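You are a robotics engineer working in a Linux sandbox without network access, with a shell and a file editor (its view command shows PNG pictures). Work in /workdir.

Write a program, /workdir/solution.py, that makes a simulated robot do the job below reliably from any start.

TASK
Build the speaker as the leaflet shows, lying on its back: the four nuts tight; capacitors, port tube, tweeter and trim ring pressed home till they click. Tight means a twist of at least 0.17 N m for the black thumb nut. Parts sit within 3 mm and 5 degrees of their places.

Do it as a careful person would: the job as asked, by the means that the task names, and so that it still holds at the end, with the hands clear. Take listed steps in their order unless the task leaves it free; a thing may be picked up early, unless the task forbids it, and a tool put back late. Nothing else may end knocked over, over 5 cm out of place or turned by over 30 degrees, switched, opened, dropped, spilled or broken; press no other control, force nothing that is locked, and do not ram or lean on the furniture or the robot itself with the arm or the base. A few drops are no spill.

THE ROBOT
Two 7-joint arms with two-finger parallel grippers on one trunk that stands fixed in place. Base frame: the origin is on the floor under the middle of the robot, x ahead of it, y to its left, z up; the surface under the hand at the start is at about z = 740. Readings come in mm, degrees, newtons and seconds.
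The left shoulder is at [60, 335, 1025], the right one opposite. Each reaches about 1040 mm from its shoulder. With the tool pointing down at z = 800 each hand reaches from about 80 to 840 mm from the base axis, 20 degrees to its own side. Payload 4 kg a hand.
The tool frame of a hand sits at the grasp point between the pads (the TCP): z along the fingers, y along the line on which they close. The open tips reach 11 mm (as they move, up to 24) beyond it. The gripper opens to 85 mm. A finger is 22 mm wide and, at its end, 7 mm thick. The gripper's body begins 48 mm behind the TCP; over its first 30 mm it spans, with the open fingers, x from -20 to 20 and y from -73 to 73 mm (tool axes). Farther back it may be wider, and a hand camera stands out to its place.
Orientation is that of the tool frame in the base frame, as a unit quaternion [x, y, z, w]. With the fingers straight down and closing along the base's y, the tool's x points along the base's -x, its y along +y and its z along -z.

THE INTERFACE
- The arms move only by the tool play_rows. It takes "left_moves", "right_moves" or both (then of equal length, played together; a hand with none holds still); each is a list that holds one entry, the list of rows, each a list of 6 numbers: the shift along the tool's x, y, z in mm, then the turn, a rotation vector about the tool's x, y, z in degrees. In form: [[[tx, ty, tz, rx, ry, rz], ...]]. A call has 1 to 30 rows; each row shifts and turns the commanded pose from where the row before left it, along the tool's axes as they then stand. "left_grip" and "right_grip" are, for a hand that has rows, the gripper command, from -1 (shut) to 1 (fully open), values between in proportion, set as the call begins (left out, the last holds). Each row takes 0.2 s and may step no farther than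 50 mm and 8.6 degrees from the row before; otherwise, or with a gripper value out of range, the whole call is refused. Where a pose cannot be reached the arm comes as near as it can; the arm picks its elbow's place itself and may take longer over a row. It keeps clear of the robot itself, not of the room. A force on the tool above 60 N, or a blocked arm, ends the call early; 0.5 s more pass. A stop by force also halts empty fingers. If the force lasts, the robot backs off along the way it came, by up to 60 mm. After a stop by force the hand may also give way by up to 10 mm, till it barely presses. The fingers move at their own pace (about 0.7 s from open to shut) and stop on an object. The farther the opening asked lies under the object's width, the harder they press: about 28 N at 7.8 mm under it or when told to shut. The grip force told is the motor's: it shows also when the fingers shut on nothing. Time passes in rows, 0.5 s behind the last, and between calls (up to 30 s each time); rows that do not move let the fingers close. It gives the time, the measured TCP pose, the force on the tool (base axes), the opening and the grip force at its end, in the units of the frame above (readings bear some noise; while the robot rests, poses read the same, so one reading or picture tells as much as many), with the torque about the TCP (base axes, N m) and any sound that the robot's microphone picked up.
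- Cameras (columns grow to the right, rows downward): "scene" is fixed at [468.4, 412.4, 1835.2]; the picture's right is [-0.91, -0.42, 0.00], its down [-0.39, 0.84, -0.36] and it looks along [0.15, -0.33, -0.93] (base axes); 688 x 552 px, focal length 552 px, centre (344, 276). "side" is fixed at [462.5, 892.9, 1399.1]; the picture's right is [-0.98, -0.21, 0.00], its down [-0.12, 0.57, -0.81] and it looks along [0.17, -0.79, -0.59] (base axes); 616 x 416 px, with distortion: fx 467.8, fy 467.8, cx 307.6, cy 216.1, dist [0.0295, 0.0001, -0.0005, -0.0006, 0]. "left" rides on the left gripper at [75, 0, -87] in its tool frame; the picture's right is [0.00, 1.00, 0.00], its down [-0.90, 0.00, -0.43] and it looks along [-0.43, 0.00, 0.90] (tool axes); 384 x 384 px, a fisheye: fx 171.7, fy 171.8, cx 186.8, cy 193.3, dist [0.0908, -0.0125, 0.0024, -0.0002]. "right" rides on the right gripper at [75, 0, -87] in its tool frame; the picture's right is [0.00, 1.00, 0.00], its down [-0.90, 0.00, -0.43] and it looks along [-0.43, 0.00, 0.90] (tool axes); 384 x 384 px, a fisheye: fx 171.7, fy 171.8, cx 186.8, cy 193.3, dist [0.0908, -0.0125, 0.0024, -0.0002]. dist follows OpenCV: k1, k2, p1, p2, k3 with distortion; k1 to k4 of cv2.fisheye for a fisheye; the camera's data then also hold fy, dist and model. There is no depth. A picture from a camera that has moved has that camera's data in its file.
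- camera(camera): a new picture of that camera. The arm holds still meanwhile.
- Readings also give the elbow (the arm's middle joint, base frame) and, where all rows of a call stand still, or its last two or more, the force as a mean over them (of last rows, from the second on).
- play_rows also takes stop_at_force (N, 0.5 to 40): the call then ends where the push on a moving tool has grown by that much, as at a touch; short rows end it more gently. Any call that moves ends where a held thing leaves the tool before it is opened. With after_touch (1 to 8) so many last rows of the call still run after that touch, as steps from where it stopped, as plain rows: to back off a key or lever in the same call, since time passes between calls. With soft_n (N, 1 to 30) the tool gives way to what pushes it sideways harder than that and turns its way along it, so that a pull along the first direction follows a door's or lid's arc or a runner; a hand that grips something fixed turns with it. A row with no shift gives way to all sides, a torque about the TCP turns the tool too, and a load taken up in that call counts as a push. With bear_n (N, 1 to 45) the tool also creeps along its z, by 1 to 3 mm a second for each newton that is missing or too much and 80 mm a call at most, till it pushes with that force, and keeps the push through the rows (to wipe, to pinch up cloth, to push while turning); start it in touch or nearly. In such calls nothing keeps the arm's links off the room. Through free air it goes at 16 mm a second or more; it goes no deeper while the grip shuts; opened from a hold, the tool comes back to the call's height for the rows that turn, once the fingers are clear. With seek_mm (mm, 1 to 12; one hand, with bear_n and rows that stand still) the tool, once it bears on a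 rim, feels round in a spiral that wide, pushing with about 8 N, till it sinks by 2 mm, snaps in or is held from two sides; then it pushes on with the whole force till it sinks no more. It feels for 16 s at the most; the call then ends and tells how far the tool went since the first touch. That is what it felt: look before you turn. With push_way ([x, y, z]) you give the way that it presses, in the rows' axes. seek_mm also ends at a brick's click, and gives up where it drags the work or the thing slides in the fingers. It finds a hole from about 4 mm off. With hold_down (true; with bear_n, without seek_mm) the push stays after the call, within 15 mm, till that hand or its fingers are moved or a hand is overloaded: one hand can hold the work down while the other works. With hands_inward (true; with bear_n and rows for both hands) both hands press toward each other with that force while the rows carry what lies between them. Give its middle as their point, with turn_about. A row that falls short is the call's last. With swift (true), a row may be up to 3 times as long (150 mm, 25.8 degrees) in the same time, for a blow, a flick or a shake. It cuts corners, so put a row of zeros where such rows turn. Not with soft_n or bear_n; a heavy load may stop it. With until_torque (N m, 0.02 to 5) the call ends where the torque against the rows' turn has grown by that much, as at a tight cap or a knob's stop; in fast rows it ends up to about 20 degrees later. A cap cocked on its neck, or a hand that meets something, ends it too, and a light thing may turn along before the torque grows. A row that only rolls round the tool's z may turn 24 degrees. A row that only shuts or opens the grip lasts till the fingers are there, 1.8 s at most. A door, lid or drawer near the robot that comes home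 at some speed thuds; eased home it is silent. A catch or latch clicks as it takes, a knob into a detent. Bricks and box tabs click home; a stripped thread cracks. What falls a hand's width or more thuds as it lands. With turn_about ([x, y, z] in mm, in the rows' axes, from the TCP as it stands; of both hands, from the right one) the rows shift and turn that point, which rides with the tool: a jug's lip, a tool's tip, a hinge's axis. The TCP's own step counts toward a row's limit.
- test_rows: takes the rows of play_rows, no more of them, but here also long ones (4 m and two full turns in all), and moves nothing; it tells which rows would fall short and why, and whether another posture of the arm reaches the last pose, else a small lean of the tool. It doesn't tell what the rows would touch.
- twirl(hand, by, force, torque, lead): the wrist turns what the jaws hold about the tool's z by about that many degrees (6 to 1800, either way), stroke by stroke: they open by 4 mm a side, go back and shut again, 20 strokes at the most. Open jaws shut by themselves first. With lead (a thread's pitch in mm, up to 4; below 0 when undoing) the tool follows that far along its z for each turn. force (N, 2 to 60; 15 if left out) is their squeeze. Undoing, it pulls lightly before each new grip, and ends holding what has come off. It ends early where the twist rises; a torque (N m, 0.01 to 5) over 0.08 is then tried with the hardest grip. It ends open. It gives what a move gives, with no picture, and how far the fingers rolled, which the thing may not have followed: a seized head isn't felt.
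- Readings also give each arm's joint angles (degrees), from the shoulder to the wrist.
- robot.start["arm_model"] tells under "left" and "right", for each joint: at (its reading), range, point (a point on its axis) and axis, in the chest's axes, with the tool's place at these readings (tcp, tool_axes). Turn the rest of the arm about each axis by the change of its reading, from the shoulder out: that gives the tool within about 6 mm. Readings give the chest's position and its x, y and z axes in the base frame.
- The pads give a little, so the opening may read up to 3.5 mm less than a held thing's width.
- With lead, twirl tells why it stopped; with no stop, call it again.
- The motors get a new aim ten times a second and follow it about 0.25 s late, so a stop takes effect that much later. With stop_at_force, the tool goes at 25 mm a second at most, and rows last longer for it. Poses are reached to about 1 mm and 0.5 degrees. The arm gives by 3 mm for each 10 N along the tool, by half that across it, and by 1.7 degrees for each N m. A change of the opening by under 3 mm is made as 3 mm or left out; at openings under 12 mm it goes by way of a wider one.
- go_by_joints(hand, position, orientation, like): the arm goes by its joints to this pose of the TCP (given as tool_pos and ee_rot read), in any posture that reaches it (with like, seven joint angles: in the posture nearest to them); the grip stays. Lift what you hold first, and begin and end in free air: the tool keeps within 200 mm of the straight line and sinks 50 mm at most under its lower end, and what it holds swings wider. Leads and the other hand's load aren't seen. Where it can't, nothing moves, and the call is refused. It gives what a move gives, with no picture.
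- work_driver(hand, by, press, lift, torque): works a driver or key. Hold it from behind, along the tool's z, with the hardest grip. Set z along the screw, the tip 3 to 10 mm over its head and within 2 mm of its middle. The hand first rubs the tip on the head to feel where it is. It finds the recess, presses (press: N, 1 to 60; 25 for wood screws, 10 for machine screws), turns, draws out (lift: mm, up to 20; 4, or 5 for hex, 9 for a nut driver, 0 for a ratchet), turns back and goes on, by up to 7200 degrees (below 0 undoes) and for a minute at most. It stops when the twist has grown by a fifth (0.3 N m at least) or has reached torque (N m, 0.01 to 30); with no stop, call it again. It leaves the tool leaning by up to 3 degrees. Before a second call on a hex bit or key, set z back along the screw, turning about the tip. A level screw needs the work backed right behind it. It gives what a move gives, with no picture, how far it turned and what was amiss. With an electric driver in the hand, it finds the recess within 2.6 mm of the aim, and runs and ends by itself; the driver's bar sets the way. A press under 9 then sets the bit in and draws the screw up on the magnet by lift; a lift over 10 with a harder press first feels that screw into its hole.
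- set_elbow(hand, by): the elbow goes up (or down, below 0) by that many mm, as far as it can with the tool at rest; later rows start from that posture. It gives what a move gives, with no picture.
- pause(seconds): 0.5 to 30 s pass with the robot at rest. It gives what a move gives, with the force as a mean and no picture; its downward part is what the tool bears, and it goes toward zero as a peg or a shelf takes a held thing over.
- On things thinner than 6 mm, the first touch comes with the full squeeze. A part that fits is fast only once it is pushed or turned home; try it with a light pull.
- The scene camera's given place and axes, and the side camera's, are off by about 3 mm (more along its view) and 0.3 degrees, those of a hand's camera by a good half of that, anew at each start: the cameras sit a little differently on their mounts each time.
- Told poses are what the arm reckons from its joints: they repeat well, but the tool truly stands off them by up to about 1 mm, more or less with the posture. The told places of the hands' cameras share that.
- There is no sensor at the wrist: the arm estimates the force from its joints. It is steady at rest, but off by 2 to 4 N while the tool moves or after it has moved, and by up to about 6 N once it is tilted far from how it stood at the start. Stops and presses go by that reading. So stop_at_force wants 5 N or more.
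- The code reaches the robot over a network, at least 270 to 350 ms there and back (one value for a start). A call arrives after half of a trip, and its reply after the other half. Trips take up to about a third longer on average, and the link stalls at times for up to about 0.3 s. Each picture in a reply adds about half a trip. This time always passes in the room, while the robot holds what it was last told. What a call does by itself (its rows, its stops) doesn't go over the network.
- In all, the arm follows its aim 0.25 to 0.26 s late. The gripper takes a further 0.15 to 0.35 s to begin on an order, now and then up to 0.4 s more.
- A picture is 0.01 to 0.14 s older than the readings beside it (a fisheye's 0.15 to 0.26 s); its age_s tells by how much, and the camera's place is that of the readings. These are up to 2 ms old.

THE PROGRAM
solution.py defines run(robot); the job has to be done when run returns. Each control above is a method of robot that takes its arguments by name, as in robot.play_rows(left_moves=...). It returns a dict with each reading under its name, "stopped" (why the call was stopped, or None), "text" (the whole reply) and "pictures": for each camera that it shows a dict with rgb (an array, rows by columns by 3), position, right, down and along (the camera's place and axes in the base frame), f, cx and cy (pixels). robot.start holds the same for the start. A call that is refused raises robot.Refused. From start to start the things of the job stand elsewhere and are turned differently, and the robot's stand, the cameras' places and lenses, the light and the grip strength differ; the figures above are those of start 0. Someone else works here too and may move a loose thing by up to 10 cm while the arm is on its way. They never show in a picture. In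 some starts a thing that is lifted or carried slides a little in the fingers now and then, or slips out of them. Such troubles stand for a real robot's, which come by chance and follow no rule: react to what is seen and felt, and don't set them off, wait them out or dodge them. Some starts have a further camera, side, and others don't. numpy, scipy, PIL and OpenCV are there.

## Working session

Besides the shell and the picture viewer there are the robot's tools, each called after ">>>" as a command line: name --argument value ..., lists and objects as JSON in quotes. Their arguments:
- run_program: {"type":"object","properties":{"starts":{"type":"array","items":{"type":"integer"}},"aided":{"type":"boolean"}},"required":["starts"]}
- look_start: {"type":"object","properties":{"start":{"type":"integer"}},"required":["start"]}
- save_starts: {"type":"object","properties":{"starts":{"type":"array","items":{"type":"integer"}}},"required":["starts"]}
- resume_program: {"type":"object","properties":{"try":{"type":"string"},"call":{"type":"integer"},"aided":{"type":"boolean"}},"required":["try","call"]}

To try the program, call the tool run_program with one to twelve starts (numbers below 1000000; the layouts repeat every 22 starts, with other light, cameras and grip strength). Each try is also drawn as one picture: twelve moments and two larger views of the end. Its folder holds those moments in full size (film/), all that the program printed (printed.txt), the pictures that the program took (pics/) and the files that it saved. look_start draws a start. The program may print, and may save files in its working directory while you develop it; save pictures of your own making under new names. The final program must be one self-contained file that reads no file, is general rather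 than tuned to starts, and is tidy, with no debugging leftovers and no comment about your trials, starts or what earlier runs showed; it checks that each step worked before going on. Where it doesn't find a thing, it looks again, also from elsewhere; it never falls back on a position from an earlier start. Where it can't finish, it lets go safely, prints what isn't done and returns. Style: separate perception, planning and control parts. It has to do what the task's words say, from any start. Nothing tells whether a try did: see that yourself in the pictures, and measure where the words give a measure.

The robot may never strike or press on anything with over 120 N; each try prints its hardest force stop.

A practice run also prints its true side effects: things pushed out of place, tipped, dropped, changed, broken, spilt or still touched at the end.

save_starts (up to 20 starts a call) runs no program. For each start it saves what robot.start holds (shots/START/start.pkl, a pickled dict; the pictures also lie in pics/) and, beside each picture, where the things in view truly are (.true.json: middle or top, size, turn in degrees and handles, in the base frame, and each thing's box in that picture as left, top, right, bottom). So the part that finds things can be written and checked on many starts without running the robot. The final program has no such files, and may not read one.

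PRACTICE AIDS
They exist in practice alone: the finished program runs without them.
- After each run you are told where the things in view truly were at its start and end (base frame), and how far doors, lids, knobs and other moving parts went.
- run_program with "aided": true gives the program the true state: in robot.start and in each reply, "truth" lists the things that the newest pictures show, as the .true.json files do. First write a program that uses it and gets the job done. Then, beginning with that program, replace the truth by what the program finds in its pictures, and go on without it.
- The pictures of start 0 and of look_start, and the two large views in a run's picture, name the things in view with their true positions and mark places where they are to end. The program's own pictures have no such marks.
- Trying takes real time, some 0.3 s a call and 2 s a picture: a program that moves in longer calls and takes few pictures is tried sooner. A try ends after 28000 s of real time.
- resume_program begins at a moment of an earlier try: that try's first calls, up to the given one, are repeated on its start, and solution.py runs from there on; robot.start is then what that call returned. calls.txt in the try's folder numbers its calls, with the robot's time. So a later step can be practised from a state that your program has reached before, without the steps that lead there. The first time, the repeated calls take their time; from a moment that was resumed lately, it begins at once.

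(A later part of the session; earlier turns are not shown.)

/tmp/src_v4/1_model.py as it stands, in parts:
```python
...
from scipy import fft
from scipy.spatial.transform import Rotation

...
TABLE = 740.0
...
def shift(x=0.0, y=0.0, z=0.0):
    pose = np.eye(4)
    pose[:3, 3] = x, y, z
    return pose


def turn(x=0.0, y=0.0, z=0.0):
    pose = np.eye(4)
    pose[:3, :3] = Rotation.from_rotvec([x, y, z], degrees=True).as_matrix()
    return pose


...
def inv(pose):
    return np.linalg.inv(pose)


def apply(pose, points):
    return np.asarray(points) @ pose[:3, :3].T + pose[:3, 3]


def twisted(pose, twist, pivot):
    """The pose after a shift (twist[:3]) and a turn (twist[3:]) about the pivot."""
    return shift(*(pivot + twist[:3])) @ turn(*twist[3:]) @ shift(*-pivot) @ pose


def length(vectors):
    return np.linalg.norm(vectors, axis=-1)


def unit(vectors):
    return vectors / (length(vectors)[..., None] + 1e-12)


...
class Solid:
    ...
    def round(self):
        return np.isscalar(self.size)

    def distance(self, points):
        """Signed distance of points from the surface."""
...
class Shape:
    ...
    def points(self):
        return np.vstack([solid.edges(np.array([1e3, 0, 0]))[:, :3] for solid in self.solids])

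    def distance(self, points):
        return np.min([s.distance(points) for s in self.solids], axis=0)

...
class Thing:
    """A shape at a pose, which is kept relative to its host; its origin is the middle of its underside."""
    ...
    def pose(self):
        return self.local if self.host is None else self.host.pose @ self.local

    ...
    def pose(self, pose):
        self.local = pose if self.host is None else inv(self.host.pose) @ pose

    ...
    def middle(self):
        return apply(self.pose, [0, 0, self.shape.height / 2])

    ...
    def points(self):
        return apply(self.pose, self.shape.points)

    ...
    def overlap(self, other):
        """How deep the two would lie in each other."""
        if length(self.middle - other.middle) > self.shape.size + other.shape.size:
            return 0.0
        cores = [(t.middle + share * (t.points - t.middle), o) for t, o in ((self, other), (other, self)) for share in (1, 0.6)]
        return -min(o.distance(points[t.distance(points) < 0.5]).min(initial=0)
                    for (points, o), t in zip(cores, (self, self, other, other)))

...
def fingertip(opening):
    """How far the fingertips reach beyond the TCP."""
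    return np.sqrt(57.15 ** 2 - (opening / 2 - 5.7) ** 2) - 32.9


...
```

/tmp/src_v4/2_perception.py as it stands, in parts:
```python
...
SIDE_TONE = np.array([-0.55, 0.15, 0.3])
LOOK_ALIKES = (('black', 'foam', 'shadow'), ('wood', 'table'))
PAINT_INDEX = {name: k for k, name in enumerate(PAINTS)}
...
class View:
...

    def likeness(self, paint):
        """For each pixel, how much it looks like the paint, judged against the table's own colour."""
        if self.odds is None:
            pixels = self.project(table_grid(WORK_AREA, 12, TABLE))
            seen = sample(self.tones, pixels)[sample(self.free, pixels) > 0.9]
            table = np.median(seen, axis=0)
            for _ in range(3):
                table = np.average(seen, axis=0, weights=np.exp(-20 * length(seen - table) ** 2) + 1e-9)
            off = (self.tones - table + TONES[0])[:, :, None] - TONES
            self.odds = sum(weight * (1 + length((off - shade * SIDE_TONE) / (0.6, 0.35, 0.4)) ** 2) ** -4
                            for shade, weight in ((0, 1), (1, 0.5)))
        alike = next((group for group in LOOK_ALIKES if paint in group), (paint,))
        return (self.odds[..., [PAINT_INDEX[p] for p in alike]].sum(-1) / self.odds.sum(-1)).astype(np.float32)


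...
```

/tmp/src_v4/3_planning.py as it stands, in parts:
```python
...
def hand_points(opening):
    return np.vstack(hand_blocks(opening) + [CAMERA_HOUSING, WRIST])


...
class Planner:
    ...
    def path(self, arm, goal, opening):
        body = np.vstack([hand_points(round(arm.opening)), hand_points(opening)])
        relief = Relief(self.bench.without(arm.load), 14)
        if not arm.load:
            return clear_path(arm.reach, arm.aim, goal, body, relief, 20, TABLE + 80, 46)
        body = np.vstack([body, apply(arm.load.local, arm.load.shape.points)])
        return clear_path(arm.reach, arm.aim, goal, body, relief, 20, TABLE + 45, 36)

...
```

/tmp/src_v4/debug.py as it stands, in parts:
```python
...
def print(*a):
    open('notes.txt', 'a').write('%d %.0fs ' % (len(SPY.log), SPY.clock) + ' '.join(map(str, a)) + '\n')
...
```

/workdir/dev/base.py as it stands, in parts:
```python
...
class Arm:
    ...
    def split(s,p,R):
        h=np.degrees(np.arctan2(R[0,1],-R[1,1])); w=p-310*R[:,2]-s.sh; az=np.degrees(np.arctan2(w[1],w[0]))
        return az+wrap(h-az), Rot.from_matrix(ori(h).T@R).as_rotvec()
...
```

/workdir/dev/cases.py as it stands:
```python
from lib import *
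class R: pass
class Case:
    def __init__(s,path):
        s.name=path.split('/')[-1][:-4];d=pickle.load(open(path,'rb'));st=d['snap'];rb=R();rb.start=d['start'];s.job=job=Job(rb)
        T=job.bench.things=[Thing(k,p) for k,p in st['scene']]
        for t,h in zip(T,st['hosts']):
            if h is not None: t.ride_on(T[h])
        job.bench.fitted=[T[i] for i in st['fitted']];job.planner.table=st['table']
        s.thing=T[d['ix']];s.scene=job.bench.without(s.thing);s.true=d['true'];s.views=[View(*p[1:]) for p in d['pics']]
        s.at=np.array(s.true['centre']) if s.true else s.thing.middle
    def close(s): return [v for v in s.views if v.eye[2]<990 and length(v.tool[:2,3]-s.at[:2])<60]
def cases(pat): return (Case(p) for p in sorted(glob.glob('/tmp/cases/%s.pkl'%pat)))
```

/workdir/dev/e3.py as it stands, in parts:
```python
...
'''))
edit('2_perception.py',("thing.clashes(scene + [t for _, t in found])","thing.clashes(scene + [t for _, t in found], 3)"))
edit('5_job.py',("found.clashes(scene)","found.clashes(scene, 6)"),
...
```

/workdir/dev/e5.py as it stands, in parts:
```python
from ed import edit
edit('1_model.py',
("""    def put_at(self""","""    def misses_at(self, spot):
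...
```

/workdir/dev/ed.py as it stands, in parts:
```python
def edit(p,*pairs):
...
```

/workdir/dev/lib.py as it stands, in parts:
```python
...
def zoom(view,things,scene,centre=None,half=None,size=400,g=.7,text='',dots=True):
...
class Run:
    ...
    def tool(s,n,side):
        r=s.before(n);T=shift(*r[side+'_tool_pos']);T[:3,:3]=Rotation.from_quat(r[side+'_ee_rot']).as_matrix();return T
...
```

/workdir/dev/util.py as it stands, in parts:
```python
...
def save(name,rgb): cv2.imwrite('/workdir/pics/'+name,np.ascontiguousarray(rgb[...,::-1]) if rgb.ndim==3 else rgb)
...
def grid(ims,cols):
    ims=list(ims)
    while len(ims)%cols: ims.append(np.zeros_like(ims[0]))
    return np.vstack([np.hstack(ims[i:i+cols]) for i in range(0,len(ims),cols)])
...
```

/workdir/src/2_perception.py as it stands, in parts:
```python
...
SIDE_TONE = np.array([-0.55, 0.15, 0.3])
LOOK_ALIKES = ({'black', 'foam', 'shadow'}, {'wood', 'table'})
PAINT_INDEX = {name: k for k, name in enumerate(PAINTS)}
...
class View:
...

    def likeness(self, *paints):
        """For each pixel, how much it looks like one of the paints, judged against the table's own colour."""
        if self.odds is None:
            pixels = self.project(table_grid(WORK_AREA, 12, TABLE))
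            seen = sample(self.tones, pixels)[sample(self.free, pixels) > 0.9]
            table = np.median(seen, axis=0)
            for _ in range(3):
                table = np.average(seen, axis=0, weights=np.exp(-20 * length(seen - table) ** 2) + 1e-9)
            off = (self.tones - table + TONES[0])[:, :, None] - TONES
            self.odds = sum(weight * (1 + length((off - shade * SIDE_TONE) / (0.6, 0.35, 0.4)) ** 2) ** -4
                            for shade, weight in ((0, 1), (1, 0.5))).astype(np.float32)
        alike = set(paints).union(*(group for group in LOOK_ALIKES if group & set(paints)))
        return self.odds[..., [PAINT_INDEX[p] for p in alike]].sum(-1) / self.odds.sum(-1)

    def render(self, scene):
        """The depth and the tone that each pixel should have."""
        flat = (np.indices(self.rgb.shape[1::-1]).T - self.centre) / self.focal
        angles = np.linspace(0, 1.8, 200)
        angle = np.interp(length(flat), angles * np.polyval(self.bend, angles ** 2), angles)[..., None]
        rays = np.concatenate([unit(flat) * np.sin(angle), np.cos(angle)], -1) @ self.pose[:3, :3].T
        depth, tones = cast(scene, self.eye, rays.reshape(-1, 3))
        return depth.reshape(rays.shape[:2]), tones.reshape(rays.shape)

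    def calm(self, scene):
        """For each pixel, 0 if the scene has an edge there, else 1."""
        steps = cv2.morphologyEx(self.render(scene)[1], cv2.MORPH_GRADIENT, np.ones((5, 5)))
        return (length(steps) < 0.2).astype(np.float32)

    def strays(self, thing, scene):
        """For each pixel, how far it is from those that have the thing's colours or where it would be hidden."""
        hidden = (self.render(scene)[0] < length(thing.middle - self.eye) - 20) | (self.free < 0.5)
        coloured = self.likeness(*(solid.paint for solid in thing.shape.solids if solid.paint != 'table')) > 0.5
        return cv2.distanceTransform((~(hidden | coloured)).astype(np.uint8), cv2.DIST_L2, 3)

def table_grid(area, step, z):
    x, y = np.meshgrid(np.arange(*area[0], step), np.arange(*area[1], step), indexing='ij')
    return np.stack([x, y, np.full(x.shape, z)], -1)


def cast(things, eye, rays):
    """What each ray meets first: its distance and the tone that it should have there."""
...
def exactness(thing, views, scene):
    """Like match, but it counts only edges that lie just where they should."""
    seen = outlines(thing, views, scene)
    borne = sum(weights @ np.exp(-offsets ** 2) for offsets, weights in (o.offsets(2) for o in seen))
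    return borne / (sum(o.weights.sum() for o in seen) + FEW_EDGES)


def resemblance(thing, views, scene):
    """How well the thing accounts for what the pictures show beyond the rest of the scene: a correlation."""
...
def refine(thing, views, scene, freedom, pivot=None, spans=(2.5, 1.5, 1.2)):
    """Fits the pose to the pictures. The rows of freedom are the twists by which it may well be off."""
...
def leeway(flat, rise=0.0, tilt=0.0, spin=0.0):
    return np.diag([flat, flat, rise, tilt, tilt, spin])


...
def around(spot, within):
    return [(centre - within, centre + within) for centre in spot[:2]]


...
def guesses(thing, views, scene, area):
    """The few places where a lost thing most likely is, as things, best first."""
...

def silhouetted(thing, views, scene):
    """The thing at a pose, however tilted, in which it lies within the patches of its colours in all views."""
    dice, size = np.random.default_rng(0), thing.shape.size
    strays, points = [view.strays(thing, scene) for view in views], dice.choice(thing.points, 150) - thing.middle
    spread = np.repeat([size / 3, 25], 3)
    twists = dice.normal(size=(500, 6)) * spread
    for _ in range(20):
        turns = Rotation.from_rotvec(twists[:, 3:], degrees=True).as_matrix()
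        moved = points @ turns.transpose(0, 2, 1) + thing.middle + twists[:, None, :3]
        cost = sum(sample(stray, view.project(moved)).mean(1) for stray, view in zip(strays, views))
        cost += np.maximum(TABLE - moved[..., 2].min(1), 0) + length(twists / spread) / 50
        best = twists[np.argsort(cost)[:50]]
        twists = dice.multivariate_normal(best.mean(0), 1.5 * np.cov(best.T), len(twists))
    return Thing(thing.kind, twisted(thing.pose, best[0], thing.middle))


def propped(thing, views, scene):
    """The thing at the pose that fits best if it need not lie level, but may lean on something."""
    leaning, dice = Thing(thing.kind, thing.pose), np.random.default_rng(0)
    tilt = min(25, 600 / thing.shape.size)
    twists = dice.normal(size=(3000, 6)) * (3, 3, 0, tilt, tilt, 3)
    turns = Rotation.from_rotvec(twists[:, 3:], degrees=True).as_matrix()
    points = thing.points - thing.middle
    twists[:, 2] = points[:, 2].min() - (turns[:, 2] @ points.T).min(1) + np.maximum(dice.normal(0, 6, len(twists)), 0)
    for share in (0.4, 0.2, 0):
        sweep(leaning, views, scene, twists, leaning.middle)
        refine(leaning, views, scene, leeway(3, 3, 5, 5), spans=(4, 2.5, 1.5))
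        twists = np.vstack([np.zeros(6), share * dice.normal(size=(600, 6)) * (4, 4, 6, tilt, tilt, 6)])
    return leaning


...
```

View /workdir/pics/a.png

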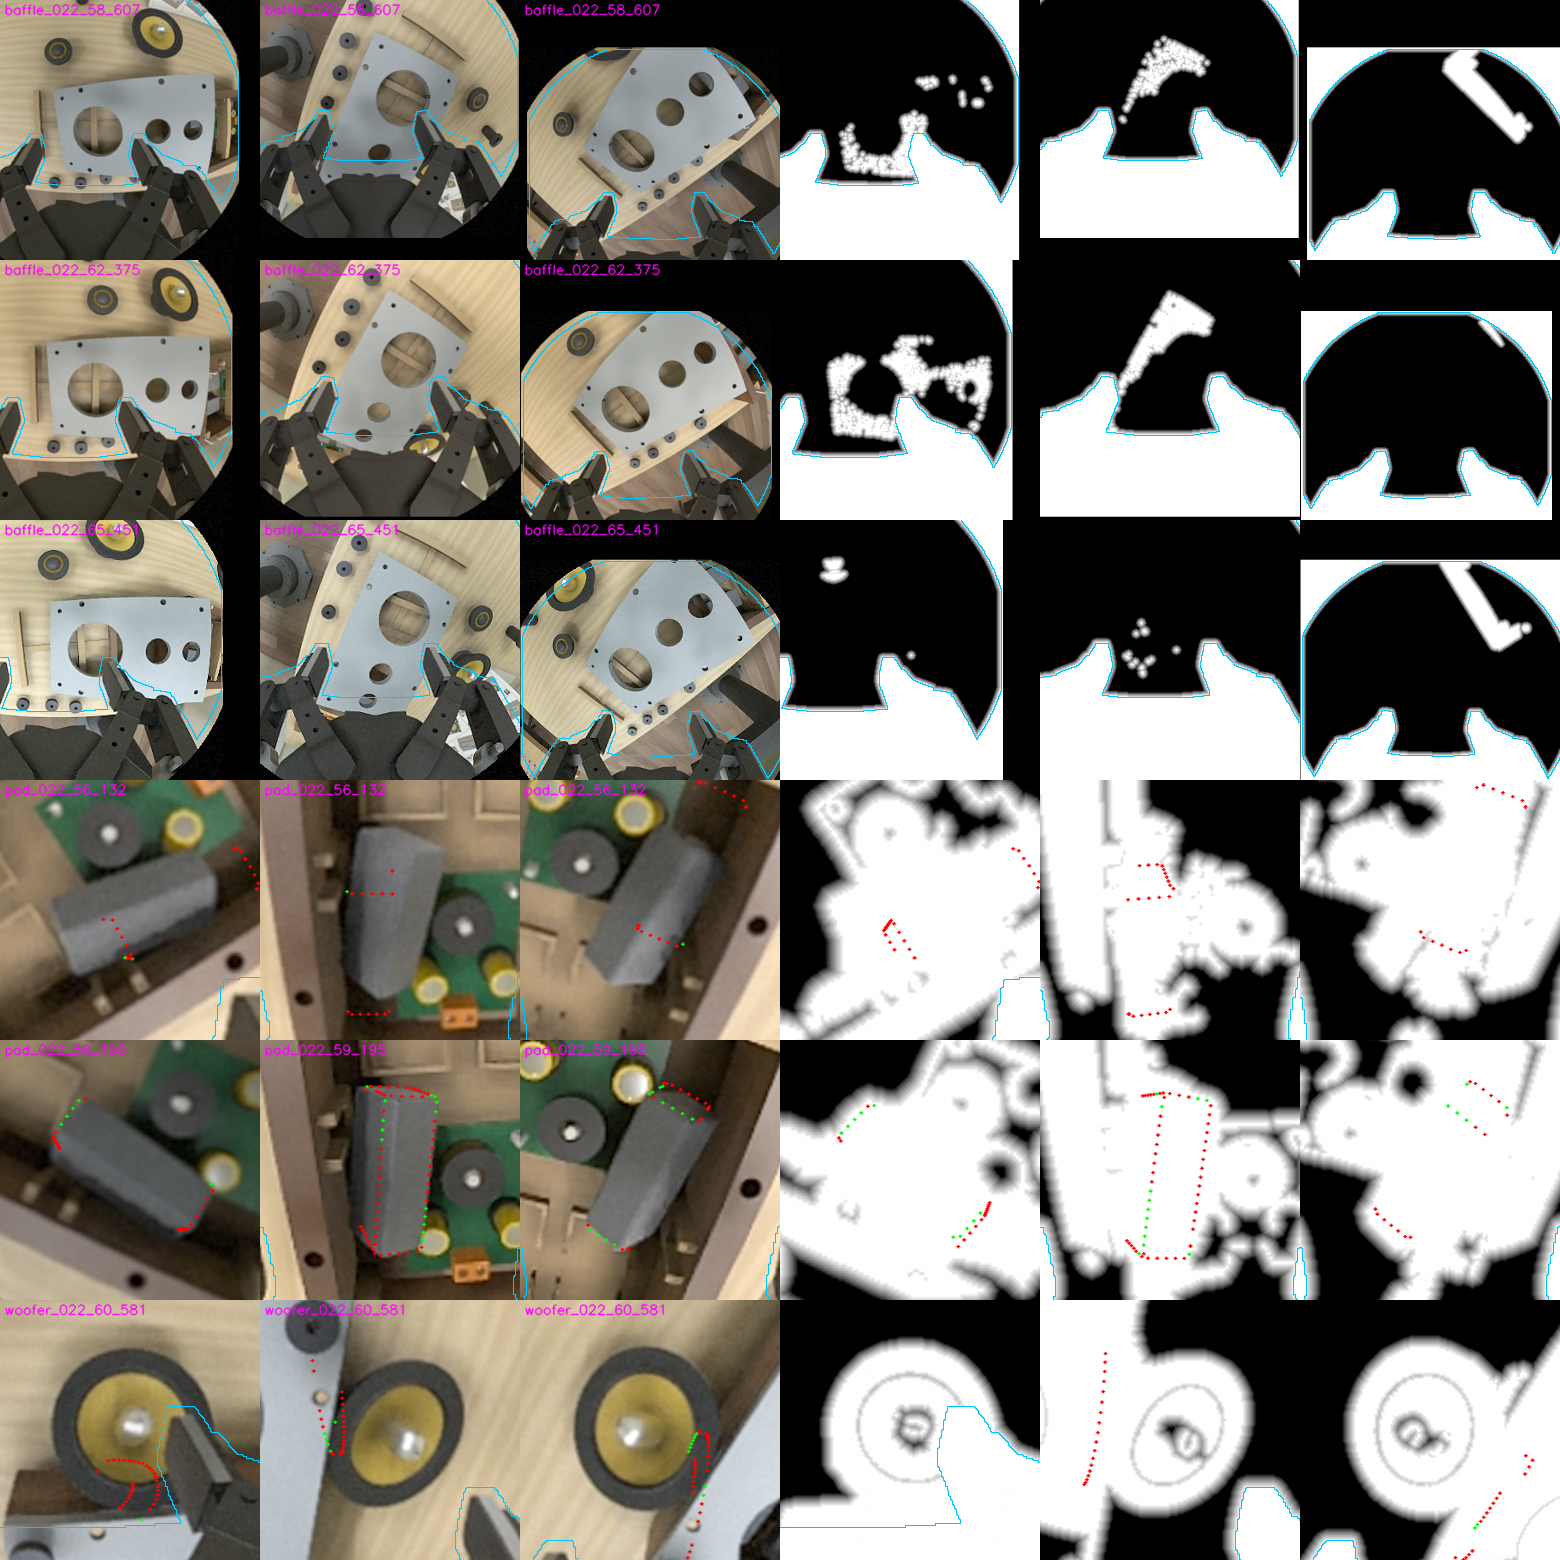

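```bash
cd /workdir/dev; export OMP_NUM_THREADS=1; python3 - <<'E'
from ed import edit
edit('2_perception.py',
(("    def likeness(self, *paints):","        if self.odds is None:"),'''    def likeness(self, paint):
        """For each pixel, how much it looks like the paint, judged against the table's own colour."""
'''),
("""        alike = set(paints).union(*(group for group in LOOK_ALIKES if group & set(paints)))
""","""        alike = next((group for group in LOOK_ALIKES if paint in group), (paint,))
"""),
("LOOK_ALIKES = ({'black', 'foam', 'shadow'}, {'wood', 'table'})","LOOK_ALIKES = (('black', 'foam', 'shadow'), ('wood', 'table'))"),
(("    def render(self, scene):","\n\ndef table_grid"),'''    def calm(self, scene):
        """For each pixel, 0 if the scene has an edge there, else 1."""
        flat = (np.indices(self.rgb.shape[1::-1]).T - self.centre) / self.focal
        angles = np.linspace(0, 1.8, 200)
        angle = np.interp(length(flat), angles * np.polyval(self.bend, angles ** 2), angles)[..., None]
        rays = np.concatenate([unit(flat) * np.sin(angle), np.cos(angle)], -1) @ self.pose[:3, :3].T
        tones = cast(scene, self.eye, rays.reshape(-1, 3))[1].reshape(rays.shape)
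        return (length(cv2.morphologyEx(tones, cv2.MORPH_GRADIENT, np.ones((5, 5)))) < 0.2).astype(np.float32)
'''),
(("def silhouetted(","def propped("),'''def roughed_in(thing, views, scene):
    """The thing at the pose near its own, however tilted, in which it most resembles the pictures."""
    spread = np.repeat([thing.shape.size / 4, 20], 3)

    def moved(amounts):
        return Thing(thing.kind, twisted(thing.pose, amounts * spread, thing.middle))

    scene = [t for t in scene if length(t.middle - thing.middle) < t.shape.size + thing.shape.size + 60]
    best = minimize(lambda amounts: -resemblance(moved(amounts), views, scene), np.zeros(6), method=METHOD, options=OPTIONS)
    return moved(best.x)


'''))
edit('1_model.py',("from scipy.spatial","from scipy.optimize import minimize\nfrom scipy.spatial"))
E
python3 -c "import scipy;print(scipy.__version__)"
cat > t46.py <<'E'
from cases import *
import lib
lib.print=lambda *a:None
ims=[]
for n in 'baffle_022_58_607 baffle_022_62_375 baffle_022_65_451 pad_022_56_132 pad_022_59_195 woofer_022_60_581'.split():
    c=next(cases(n));V=c.views[:3];sc=c.scene;g=guesses(c.thing,V,sc,around(c.thing.middle,140+c.thing.shape.size))[0]
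    if n[0]=='w': g=Thing('woofer',shift(*g.middle[:2],TABLE))
    W=c.views[3:7]
    for lib.METHOD,lib.OPTIONS in (('COBYLA',dict(maxiter=120,rhobeg=.7,tol=.03)),('Nelder-Mead',dict(maxfev=200,initial_simplex=np.eye(7,6)))):
        t0=time.time();s=roughed_in(g,W,sc);t1=time.time()-t0;p=Thing(s.kind,s.pose);refine(p,W,sc,leeway(5,5,8,8),spans=(6,4,2.5,1.5))
        print(n,lib.METHOD[:3],c.true['tilt'],*['off %.0f t%.0f ex %.2f res %.2f |'%(length(t.middle-c.at),t.tilt,exactness(t,W,sc),resemblance(t,W,sc)) for t in (g,s,p)],'%.1fs'%t1,flush=True)
    ims+=[zoom(v,[p],sc,c.at,size=260,text=n) for v in W[:3]]
save('a.png',grid(ims,6))
E
python3 t46.py; cat /tmp/o1 /tmp/o2 | awk '{gsub(/[\[,\]]/,"",$8); if ($8+0>15) print}'
```

```text
1.16.1
baffle_022_58_607 COB 22 off 89 t0 ex 0.12 res 0.30 | off 84 t5 ex 0.08 res 0.34 | off 85 t22 ex 0.23 res 0.38 | 2.0s
baffle_022_58_607 Nel 22 off 89 t0 ex 0.12 res 0.30 | off 87 t17 ex 0.12 res 0.52 | off 82 t24 ex 0.22 res 0.39 | 12.8s
baffle_022_62_375 COB 16 off 76 t0 ex 0.10 res 0.36 | off 80 t15 ex 0.11 res 0.56 | off 82 t18 ex 0.24 res 0.42 | 2.8s
baffle_022_62_375 Nel 16 off 76 t0 ex 0.10 res 0.36 | off 92 t14 ex 0.14 res 0.54 | off 81 t8 ex 0.14 res 0.50 | 10.1s
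baffle_022_65_451 COB 22 off 76 t0 ex 0.10 res 0.33 | off 78 t8 ex 0.11 res 0.36 | off 77 t16 ex 0.18 res 0.35 | 2.3s
baffle_022_65_451 Nel 22 off 76 t0 ex 0.10 res 0.33 | off 85 t18 ex 0.14 res 0.51 | off 80 t21 ex 0.17 res 0.39 | 10.0s
pad_022_56_132 COB 45 off 5 t0 ex 0.22 res 0.71 | off 4 t2 ex 0.24 res 0.72 | off 1 t10 ex 0.34 res 0.73 | 1.6s
pad_022_56_132 Nel 45 off 5 t0 ex 0.22 res 0.71 | off 3 t9 ex 0.27 res 0.74 | off 1 t11 ex 0.35 res 0.73 | 11.2s
pad_022_59_195 COB 56 off 6 t0 ex 0.23 res 0.70 | off 3 t18 ex 0.31 res 0.73 | off 1 t20 ex 0.40 res 0.73 | 2.0s
pad_022_59_195 Nel 56 off 6 t0 ex 0.23 res 0.70 | off 3 t20 ex 0.37 res 0.73 | off 1 t20 ex 0.40 res 0.73 | 10.2s
woofer_022_60_581 COB 25 off 10 t0 ex 0.27 res 0.71 | off 3 t22 ex 0.53 res 0.90 | off 0 t24 ex 0.69 res 0.90 | 3.1s
woofer_022_60_581 Nel 25 off 10 t0 ex 0.27 res 0.71 | off 1 t24 ex 0.62 res 0.90 | off 1 t24 ex 0.69 res 0.90 | 11.5s
baffle_022_58_607 t 22 z 798.0 moved 8 77 112, 210] 14s
baffle_022_62_375 t 16 z 786.0 moved 36 74 116, 140] 12s
baffle_022_65_451 t 22 z 799.0 moved 53 76 112, 186] 13s
capacitor_017_23_132 t 0 z 752.0 moved 15 20 155, 115] 8s
capacitor_022_65_86 t 180 z 752.0 moved 74 57 105, 130] 21s
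pad_022_63_264 t 0 z 752.0 moved 43 17 145, 114] 21s
pad_022_64_132 t 2 z 846.0 moved 1 102 204, 138] 20s
woofer_022_56_1224 t 39 z 847.0 moved 54 32 67, 111] 40s
woofer_022_63_1212 t 25 z 783.0 moved 36 30 102, 94] 31s
```

```bash
cd /workdir/dev; export OMP_NUM_THREADS=1; cat > t47.py <<'E'
from cases import *
import lib
lib.print=lambda *a:None
ims=[]
CO=('COBYLA',dict(maxiter=120,rhobeg=.7,tol=.02));NM=('Nelder-Mead',dict(maxfev=200,initial_simplex=np.eye(7,6)))
def go(c,g,W,m):
    lib.METHOD,lib.OPTIONS=m;sc=c.scene
    t0=time.time();s=roughed_in(g,W,sc);t1=time.time()-t0;p=Thing(s.kind,s.pose);refine(p,W,sc,leeway(5,5,8,8),spans=(6,4,2.5,1.5))
    print(c.name,lib.METHOD[:3],c.true['tilt'],*['off %.0f t%.0f ex %.2f res %.2f |'%(length(t.middle-c.at),t.tilt,exactness(t,W,sc),resemblance(t,W,sc)) for t in (g,s,p)],'ov %.0f'%max(p.overlap(o) for o in sc),'%.1fs'%t1,flush=True);return p
for n in 'baffle_022_58_607 baffle_022_62_375 baffle_022_65_451'.split():
    c=next(cases(n))
    for m in CO,NM: go(c,c.thing,c.views[:3],m)
for n in 'pad_022_56_132 pad_022_59_195'.split():
    c=next(cases(n));W=c.views[3:7]
    for roll in (-50,0,50):
        g=Thing('pad',shift(*c.at)@turn(z=c.true['yaw'])@turn(x=roll)@shift(z=-12.5));p=go(c,g,W,CO)
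        ims+=[zoom(v,[p],c.scene,c.at,size=250,text='%s %d'%(n,roll)) for v in W]
save('a.png',grid(ims,4))
E
python3 t47.py
```

```text
baffle_022_58_607 COB 22 off 63 t0 ex 0.06 res 0.38 | off 68 t20 ex 0.07 res 0.53 | off 68 t22 ex 0.07 res 0.52 | ov -0 1.4s
baffle_022_58_607 Nel 22 off 63 t0 ex 0.06 res 0.38 | off 51 t18 ex 0.09 res 0.58 | off 47 t17 ex 0.10 res 0.58 | ov -0 9.3s
baffle_022_62_375 COB 16 off 66 t0 ex 0.06 res 0.42 | off 73 t18 ex 0.06 res 0.47 | off 74 t20 ex 0.08 res 0.47 | ov -0 1.8s
baffle_022_62_375 Nel 16 off 66 t0 ex 0.06 res 0.42 | off 69 t22 ex 0.07 res 0.49 | off 69 t23 ex 0.09 res 0.45 | ov -0 8.2s
baffle_022_65_451 COB 22 off 81 t0 ex 0.07 res 0.42 | off 88 t27 ex 0.07 res 0.56 | off 87 t30 ex 0.08 res 0.56 | ov -0 1.5s
baffle_022_65_451 Nel 22 off 81 t0 ex 0.07 res 0.42 | off 84 t34 ex 0.08 res 0.59 | off 83 t34 ex 0.09 res 0.58 | ov -0 8.8s
pad_022_56_132 COB 45 off 0 t50 ex 0.19 res 0.69 | off 4 t29 ex 0.22 res 0.74 | off 2 t26 ex 0.41 res 0.73 | ov 5 2.8s
pad_022_56_132 COB 45 off 0 t0 ex 0.28 res 0.73 | off 1 t17 ex 0.28 res 0.73 | off 2 t26 ex 0.41 res 0.73 | ov 5 1.7s
pad_022_56_132 COB 45 off 0 t50 ex 0.27 res 0.70 | off 2 t34 ex 0.24 res 0.73 | off 2 t48 ex 0.40 res 0.70 | ov 3 2.3s
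pad_022_59_195 COB 56 off 0 t50 ex 0.26 res 0.67 | off 1 t24 ex 0.39 res 0.73 | off 1 t18 ex 0.38 res 0.73 | ov 7 3.0s
pad_022_59_195 COB 56 off 0 t0 ex 0.27 res 0.70 | off 1 t15 ex 0.36 res 0.73 | off 1 t20 ex 0.39 res 0.73 | ov 6 2.0s
pad_022_59_195 COB 56 off 0 t50 ex 0.36 res 0.69 | off 3 t34 ex 0.24 res 0.71 | off 6 t4 ex 0.41 res 0.74 | ov 10 2.2s
```

View /workdir/pics/a.png

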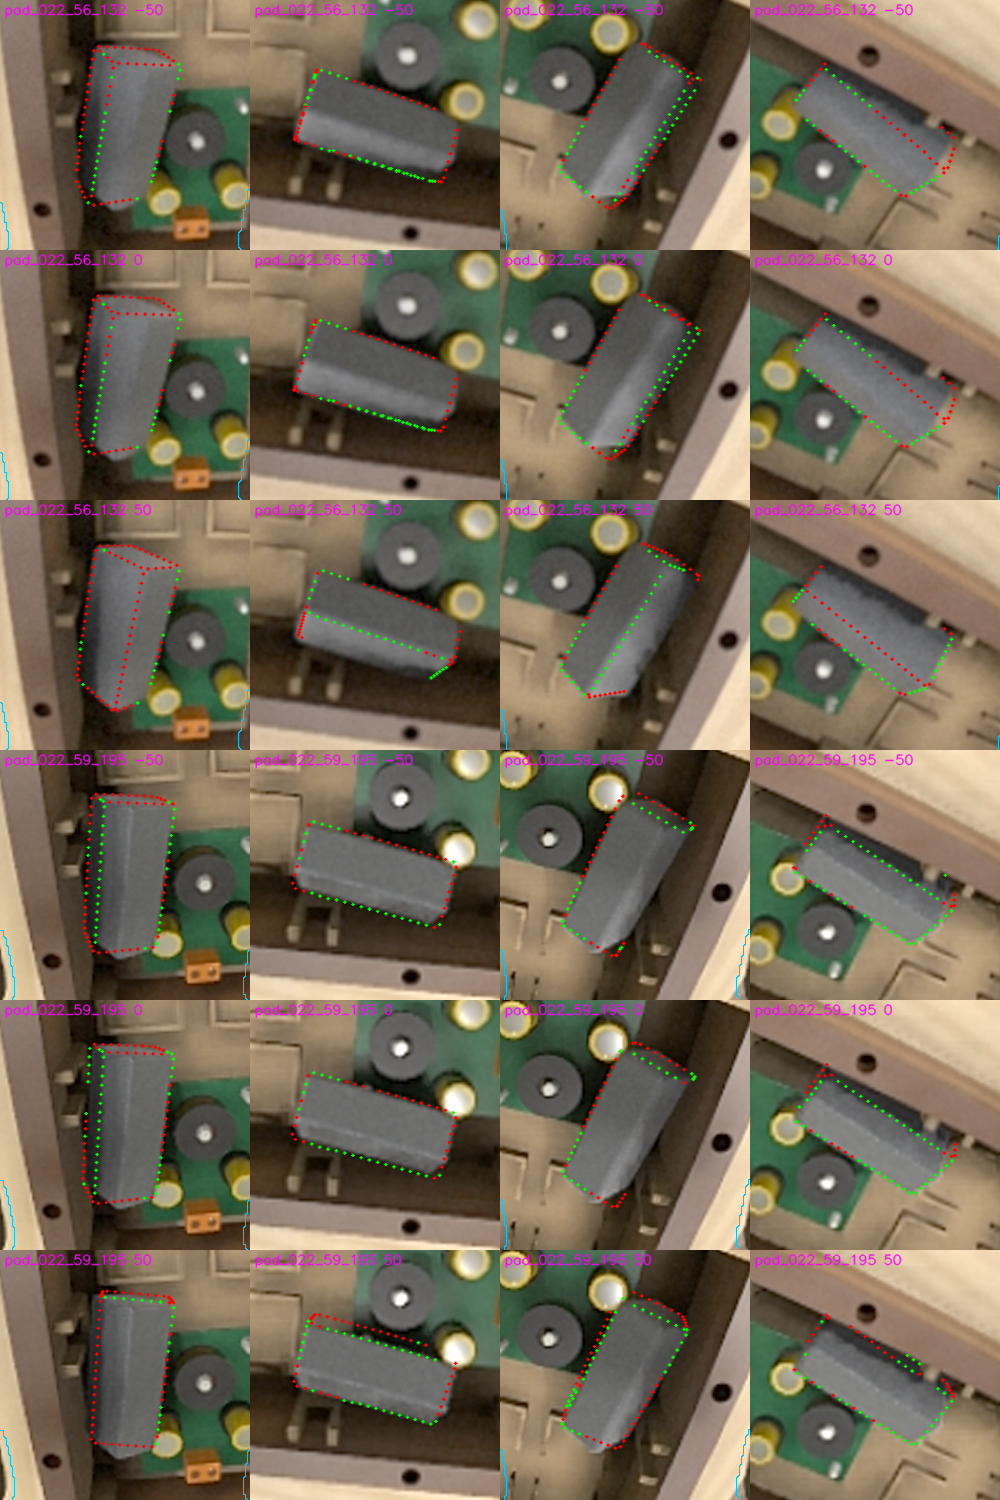

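```bash
cd /workdir/runs; awk '$1>=125 && $1<=235' 022_start56/notes.txt | grep -v " guess \| load \| gap " | cut -c1-200 | head -32; echo; awk '$1>=190 && $1<=285' 022_start59/notes.txt | grep -v " guess \| load \| gap "| cut -c1-200 | head -32
```

```text
125 286s   seated coil 0.65 [0.2 0.6]
125 286s STEP 4 pad
128 295s   sight pad 0.66 [-1.9 -0.8]
131 301s   SLIPPED OUT
132 304s DROP pad [610. -17. 868.]
133 306s SETBACK the pad is not where it should be
148 343s   examine 0.63 [621.  22. 780.] t0 | 0.50 [629.  18. 785.] t89 | 0.63 [621.  22. 780.] t0 | 0.76 [618.  24. 777.] t24 |
157 374s   examine 0.36 [678.  52. 828.] t0 | 0.36 [692.  30. 853.] t89 | 0.31 [785. 133. 833.] t89 | 0.36 [678.  52. 828.] t0 | 0.43 [678.  50. 842.] t34 |
166 407s   examine 0.39 [ 598. -285.  752.] t0 | 0.39 [ 598. -285.  752.] t0 | 0.14 [ 612. -290.  802.] t89 | 0.29 [ 577. -304.  757.] t89 | 0.24 [ 600. -299.  750.] t5 |
166 407s   found pad [618.  24. 777.] 25 was [610. -17. 869.]
166 407s   TRUE [([618.0, 24.0, 776.0], 37)]
169 446s   sight pad 0.41 [ 0.4 -1.1]
171 451s SETBACK the fingers met something over the pad
174 483s   sight pad 0.41 [0.5 1.7]
177 489s   missed 14.7
178 491s SETBACK the pad is not where it should be
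193 526s   examine 0.47 [610.   5. 785.] t89 | 0.47 [610.   5. 785.] t89 | 0.37 [613.   8. 805.] t89 | 0.62 [610.  14. 781.] t85 |
202 557s   examine 0.41 [ 597. -279.  752.] t0 | 0.12 [ 610. -288.  802.] t89 | 0.41 [ 597. -279.  752.] t0 | 0.28 [ 577. -303.  757.] t89 | 0.10 [ 608. -285.  797.] t122 |
211 585s   examine 0.30 [740. 108. 777.] t89 | 0.25 [750.  82. 806.] t89 | 0.27 [813. 124. 801.] t0 | 0.30 [740. 108. 777.] t89 | 0.38 [812. 136. 806.] t26 |
211 585s   found pad [610.  14. 781.] 86 was [619.  25. 777.]
211 585s   TRUE [([617.0, 26.0, 776.0], 46)]
211 585s SETBACK no hand can take the pad where it lies
212 612s SETBACK no hand can take the pad where it lies
213 627s SETBACK no hand can take the pad where it lies
213 627s FAILED pad no hand can take the pad where it lies
213 627s STEP 5 pad
216 650s   sight pad 0.7 [-0.1  1.8]
235 692s   examine 0.85 [676. 109. 762.] t0 | 0.38 [627.  47. 786.] t89 | 0.43 [685. 109. 766.] t89 | 0.85 [676. 109. 762.] t0 | 0.86 [676. 109. 761.] t1 |
235 692s   flat 0.85 [-2.3 -0.9  0. ] 0
235 692s STEP 6 brace

191 458s   sight pad 0.65 [ 0.  -0.1]
195 467s DROP pad [608. -21. 866.]
196 468s SETBACK the pad is not where it should be
212 507s   examine 0.62 [607.  28. 780.] t0 | 0.51 [616.  26. 784.] t89 | 0.62 [607.  28. 780.] t0 | 0.36 [601. -25. 804.] t89 | 0.76 [604.  29. 774.] t22 |
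221 541s   examine 0.23 [ 558. -243.  782.] t89 | 0.20 [ 596. -282.  752.] t0 | 0.21 [ 613. -300.  802.] t89 | 0.23 [ 558. -243.  782.] t89 | 0.32 [ 553. -242.  781.] t101 |
230 570s   examine 0.21 [478. -75. 757.] t89 | 0.15 [ 425. -130.  777.] t89 | 0.11 [432. -28. 752.] t0 | 0.21 [478. -75. 757.] t89 | 0.21 [479. -75. 765.] t104 |
230 570s   found pad [604.  29. 774.] 22 was [608. -21. 866.]
230 570s   TRUE [([604.0, 28.0, 774.0], 55)]
233 610s   sight pad 0.25 [ 3. -0.]
235 612s   sight pad 0.33 [ 2.5 -0.1]
237 618s SETBACK the fingers met something over the pad
240 651s   sight pad 0.44 [-3.5  0.8]
242 655s SETBACK the fingers met something over the pad
245 688s   sight pad 0.27 [ 1.3 -0.3]
247 693s SETBACK the fingers met something over the pad
248 694s   relay pad 0 left [805.  65. 740.] [24, 22]
250 726s   sight pad 0.49 [1.2 0.1]
252 730s SETBACK the fingers met something over the pad
255 764s   sight pad 0.39 [-1.4 -0.7]
257 768s SETBACK the fingers met something over the pad
257 768s FAILED pad the fingers met something over the pad
258 770s STEP 5 pad
261 778s   sight pad 0.62 [0.8 0.2]
280 818s   examine 0.86 [663. 119. 762.] t0 | 0.55 [664. 119. 766.] t89 | 0.22 [668.  98. 787.] t89 | 0.86 [663. 119. 762.] t0 | 0.91 [664. 119. 761.] t6 |
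280 818s   flat 0.86 [-0.4  0.5  0. ] 0
280 818s STEP 6 brace
283 838s   sight brace 0.59 [ 0.  -0.3]
```

```bash
cd /workdir/dev; export OMP_NUM_THREADS=1; cat > t48.py <<'E'
from lib import *
import re,os
for d in sorted(glob.glob('/workdir/runs/02[12]_start*')+glob.glob('/workdir/runs/01[79]_start*')):
    if not os.path.exists(d+'/log.pkl'): continue
    L=[(int(l.split()[0]),l.split()[-1]) for l in open(d+'/notes.txt') if 'SETBACK the fingers met' in l]
    if not L: continue
    r=Run(d.split('/')[-1])
    for n,kind in L:
        name,kw,rep=r.log[n-1];side='left' if 'left_moves' in kw else 'right';T=r.tool(n,side);sc=r.scene(n);w=rep[side+'_opening']
        tip=apply(T,[0,0,fingertip(w)]);t=min((t for t in sc if t.kind==kind),key=lambda t:length(t.middle-tip));H=apply(T,hand_points(round(w)))
        near=sorted((round(o.distance(H).min(),1),o.kind) for o in sc)[:2]
        print(r.name,n,kind,'tip-mid',(tip-t.middle).round(),'tip z %.0f top %.0f'%(tip[2],t.points[:,2].max()),'cant %.0f lean %.0f'%tuple(np.degrees(np.arcsin(T[2,1::-1]))),'F',rep[side+'_force'],[(float(a),b) for a,b in near],'loc',apply(inv(sc[0].pose),tip).round())
E
python3 t48.py
```

```text
017_start21 567 nut tip-mid [ 0.  6. 11.] tip z 840 top 838 cant -11 lean 50 F [-0.7, -1.4, 2.0] [(5.4, 'nut'), (7.8, 'baffle')] loc [ 50. -25. 100.]
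019_start51 139 pad tip-mid [-1. -0. 10.] tip z 777 top 783 cant 1 lean 0 F [-1.2, -0.6, 0.8] [(-1.1, 'cabinet'), (6.7, 'pad')] loc [-44.  27.  36.]
019_start51 144 pad tip-mid [-1. -0. 12.] tip z 779 top 783 cant 1 lean 0 F [0.4, 0.6, 0.0] [(-0.8, 'cabinet'), (6.9, 'pad')] loc [-44.  28.  39.]
022_start56 171 pad tip-mid [ 5. -1. 13.] tip z 791 top 797 cant 17 lean 9 F [0.6, -0.7, 0.3] [(0.7, 'cabinet'), (6.7, 'pad')] loc [ 31. -34.  50.]
022_start59 237 pad tip-mid [ 4. -2. 11.] tip z 785 top 794 cant 22 lean 17 F [1.3, -0.3, 1.2] [(0.3, 'coil'), (1.5, 'board')] loc [ 31. -33.  45.]
022_start59 242 pad tip-mid [ 8.  0. 27.] tip z 802 top 794 cant 14 lean 9 F [1.5, -0.8, 0.7] [(1.1, 'cabinet'), (15.8, 'pad')] loc [ 27. -33.  62.]
022_start59 247 pad tip-mid [ 8.  1. 16.] tip z 791 top 794 cant 22 lean 17 F [3.4, -0.6, 1.2] [(-0.1, 'cabinet'), (4.5, 'coil')] loc [ 28. -31.  51.]
022_start59 252 pad tip-mid [ 6. -2. 21.] tip z 796 top 794 cant 15 lean 24 F [1.4, -2.4, -1.0] [(1.3, 'cabinet'), (9.9, 'pad')] loc [ 30. -32.  56.]
022_start59 257 pad tip-mid [ 5. -2. 12.] tip z 786 top 794 cant 22 lean 17 F [2.3, -2.2, 0.0] [(0.3, 'cabinet'), (1.4, 'coil')] loc [ 30. -35.  46.]
022_start61 278 dowel tip-mid [6. 7. 8.] tip z 810 top 817 cant -7 lean 18 F [0.1, -0.4, 0.1] [(0.1, 'cabinet'), (7.5, 'dowel')] loc [-79.  73.  70.]
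022_start61 283 dowel tip-mid [3. 9. 1.] tip z 804 top 817 cant -13 lean 30 F [3.5, -0.3, 1.9] [(-1.5, 'cabinet'), (6.4, 'dowel')] loc [-80.  70.  64.]
022_start62 325 dowel tip-mid [ 7.  8. 10.] tip z 754 top 748 cant -0 lean 0 F [-1.1, -1.0, 0.6] [(0.0, 'holder'), (10.4, 'dowel')] loc [ 192. -112.   14.]
022_start63 86 capacitor tip-mid [ 4. -6. 17.] tip z 765 top 756 cant 0 lean -20 F [0.8, 0.0, -0.1] [(6.8, 'pad'), (12.9, 'capacitor')] loc [170. -10.  25.]
022_start63 93 capacitor tip-mid [-1.  2. 15.] tip z 763 top 756 cant -0 lean 50 F [0.9, 0.7, 2.1] [(4.7, 'pad'), (8.4, 'capacitor')] loc [161. -16.  23.]
022_start63 100 capacitor tip-mid [1. 1. 8.] tip z 756 top 756 cant -0 lean -30 F [0.8, 1.7, 0.7] [(3.3, 'pad'), (6.2, 'capacitor')] loc [163. -12.  16.]
022_start63 108 capacitor tip-mid [-3.  4. 15.] tip z 763 top 756 cant -0 lean 60 F [2.3, 3.6, 1.4] [(3.6, 'pad'), (7.8, 'capacitor')] loc [159. -17.  23.]
022_start63 113 capacitor tip-mid [-1.  2. 13.] tip z 761 top 756 cant -0 lean 50 F [2.0, 1.5, 0.5] [(4.5, 'pad'), (7.0, 'capacitor')] loc [162. -14.  21.]
022_start64 769 nut tip-mid [-0. -0.  5.] tip z 752 top 754 cant 0 lean 10 F [0.3, 0.3, 2.0] [(5.7, 'nut'), (14.4, 'baffle')] loc [-196.  -76.   12.]
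022_start64 774 nut tip-mid [0. 0. 5.] tip z 752 top 754 cant 0 lean 10 F [1.0, 0.9, 1.6] [(5.3, 'nut'), (15.2, 'baffle')] loc [-197.  -75.   11.]
022_start64 779 nut tip-mid [ 0. -0.  5.] tip z 752 top 754 cant 0 lean 10 F [0.1, 0.9, 1.4] [(5.5, 'nut'), (14.2, 'baffle')] loc [-196.  -76.   12.]
```

```bash
cd /workdir/dev; export OMP_NUM_THREADS=1; cat > t49.py <<'E'
from cases import *
import lib
lib.print=lambda *a:None
def cem(thing,views,scene,n=60,it=8,k=10,seed=0):
    dice,spread=np.random.default_rng(seed),np.repeat([thing.shape.size / 5, 15], 3)
    scene = [t for t in scene if length(t.middle - thing.middle) < t.shape.size + thing.shape.size + 60]
    moved=lambda tw:Thing(thing.kind, twisted(thing.pose, tw, thing.middle))
    mean,tried=np.zeros(6),[]
    for _ in range(it):
        tried+=[(resemblance(moved(tw),views,scene),tw) for tw in dice.normal(mean,spread,(n,6))]
        tried.sort(key=lambda f:-f[0]);best=[tw for _,tw in tried[:k]]
        mean,spread=np.mean(best,0),0.3*spread+0.7*np.std(best,0)
    return moved(best[0])
lib.METHOD,lib.OPTIONS=('COBYLA',dict(maxiter=120,rhobeg=.7,tol=.02))
def rep(c,tag,s,W,t0):
    sc=c.scene;t1=time.time()-t0;p=Thing(s.kind,s.pose);refine(p,W,sc,leeway(8,8,8,8),spans=(9,6,4,2.5,1.5))
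    print(c.name,tag,c.true['tilt'],*['off %.0f t%.0f ex %.2f res %.2f |'%(length(t.middle-c.at),t.tilt,exactness(t,W,sc),resemblance(t,W,sc)) for t in (s,p)],'ov %.0f'%max(p.overlap(o) for o in sc),'%.1fs'%t1,flush=True);return p
for n in 'baffle_022_58_607 baffle_022_62_375 baffle_022_65_451'.split():
    c=next(cases(n));W=c.views[:3]
    for z in (760,790):
        g=Thing('baffle',shift(z=z-c.thing.middle[2])@c.thing.pose)
        t0=time.time();s=roughed_in(g,W,c.scene);rep(c,'cob %d'%z,s,W,t0)
        t0=time.time();rep(c,'cob2 %d'%z,roughed_in(s,W,c.scene),W,t0)
        t0=time.time();rep(c,'cem %d'%z,cem(g,W,c.scene,40,8,6),W,t0)
E
python3 t49.py
```

```text
baffle_022_58_607 cob 760 22 off 2 t20 ex 0.29 res 0.83 | off 1 t22 ex 0.76 res 0.84 | ov 0 6.0s
baffle_022_58_607 cob2 760 22 off 2 t20 ex 0.38 res 0.84 | off 1 t22 ex 0.76 res 0.84 | ov 0 1.2s
baffle_022_58_607 cem 760 22 off 1 t23 ex 0.30 res 0.83 | off 1 t22 ex 0.76 res 0.84 | ov 0 15.7s
baffle_022_58_607 cob 790 22 off 2 t21 ex 0.65 res 0.84 | off 1 t22 ex 0.76 res 0.84 | ov 0 3.4s
baffle_022_58_607 cob2 790 22 off 2 t21 ex 0.65 res 0.84 | off 1 t22 ex 0.76 res 0.84 | ov 0 1.3s
baffle_022_58_607 cem 790 22 off 2 t22 ex 0.59 res 0.84 | off 1 t22 ex 0.76 res 0.84 | ov 0 14.4s
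baffle_022_62_375 cob 760 16 off 68 t2 ex 0.07 res 0.28 | off 72 t11 ex 0.11 res 0.30 | ov 5 1.1s
baffle_022_62_375 cob2 760 16 off 99 t3 ex 0.06 res 0.35 | off 101 t6 ex 0.07 res 0.35 | ov 0 1.1s
baffle_022_62_375 cem 760 16 off 3 t16 ex 0.61 res 0.84 | off 1 t16 ex 0.76 res 0.84 | ov -0 12.4s
baffle_022_62_375 cob 790 16 off 77 t20 ex 0.06 res 0.42 | off 75 t24 ex 0.10 res 0.41 | ov 0 1.3s
baffle_022_62_375 cob2 790 16 off 87 t20 ex 0.05 res 0.49 | off 84 t21 ex 0.07 res 0.49 | ov 0 1.3s
baffle_022_62_375 cem 790 16 off 2 t16 ex 0.58 res 0.84 | off 1 t16 ex 0.76 res 0.84 | ov -0 13.5s
baffle_022_65_451 cob 760 22 off 105 t6 ex 0.08 res 0.32 | off 106 t5 ex 0.11 res 0.31 | ov 0 1.6s
baffle_022_65_451 cob2 760 22 off 105 t6 ex 0.08 res 0.32 | off 107 t6 ex 0.11 res 0.32 | ov 0 0.9s
baffle_022_65_451 cem 760 22 off 4 t22 ex 0.31 res 0.81 | off 1 t22 ex 0.80 res 0.84 | ov -0 12.8s
baffle_022_65_451 cob 790 22 off 62 t4 ex 0.08 res 0.47 | off 64 t9 ex 0.12 res 0.49 | ov -0 1.7s
baffle_022_65_451 cob2 790 22 off 65 t10 ex 0.08 res 0.51 | off 63 t9 ex 0.12 res 0.48 | ov -0 1.7s
baffle_022_65_451 cem 790 22 off 4 t22 ex 0.23 res 0.81 | off 1 t22 ex 0.80 res 0.84 | ov -0 14.2s
```

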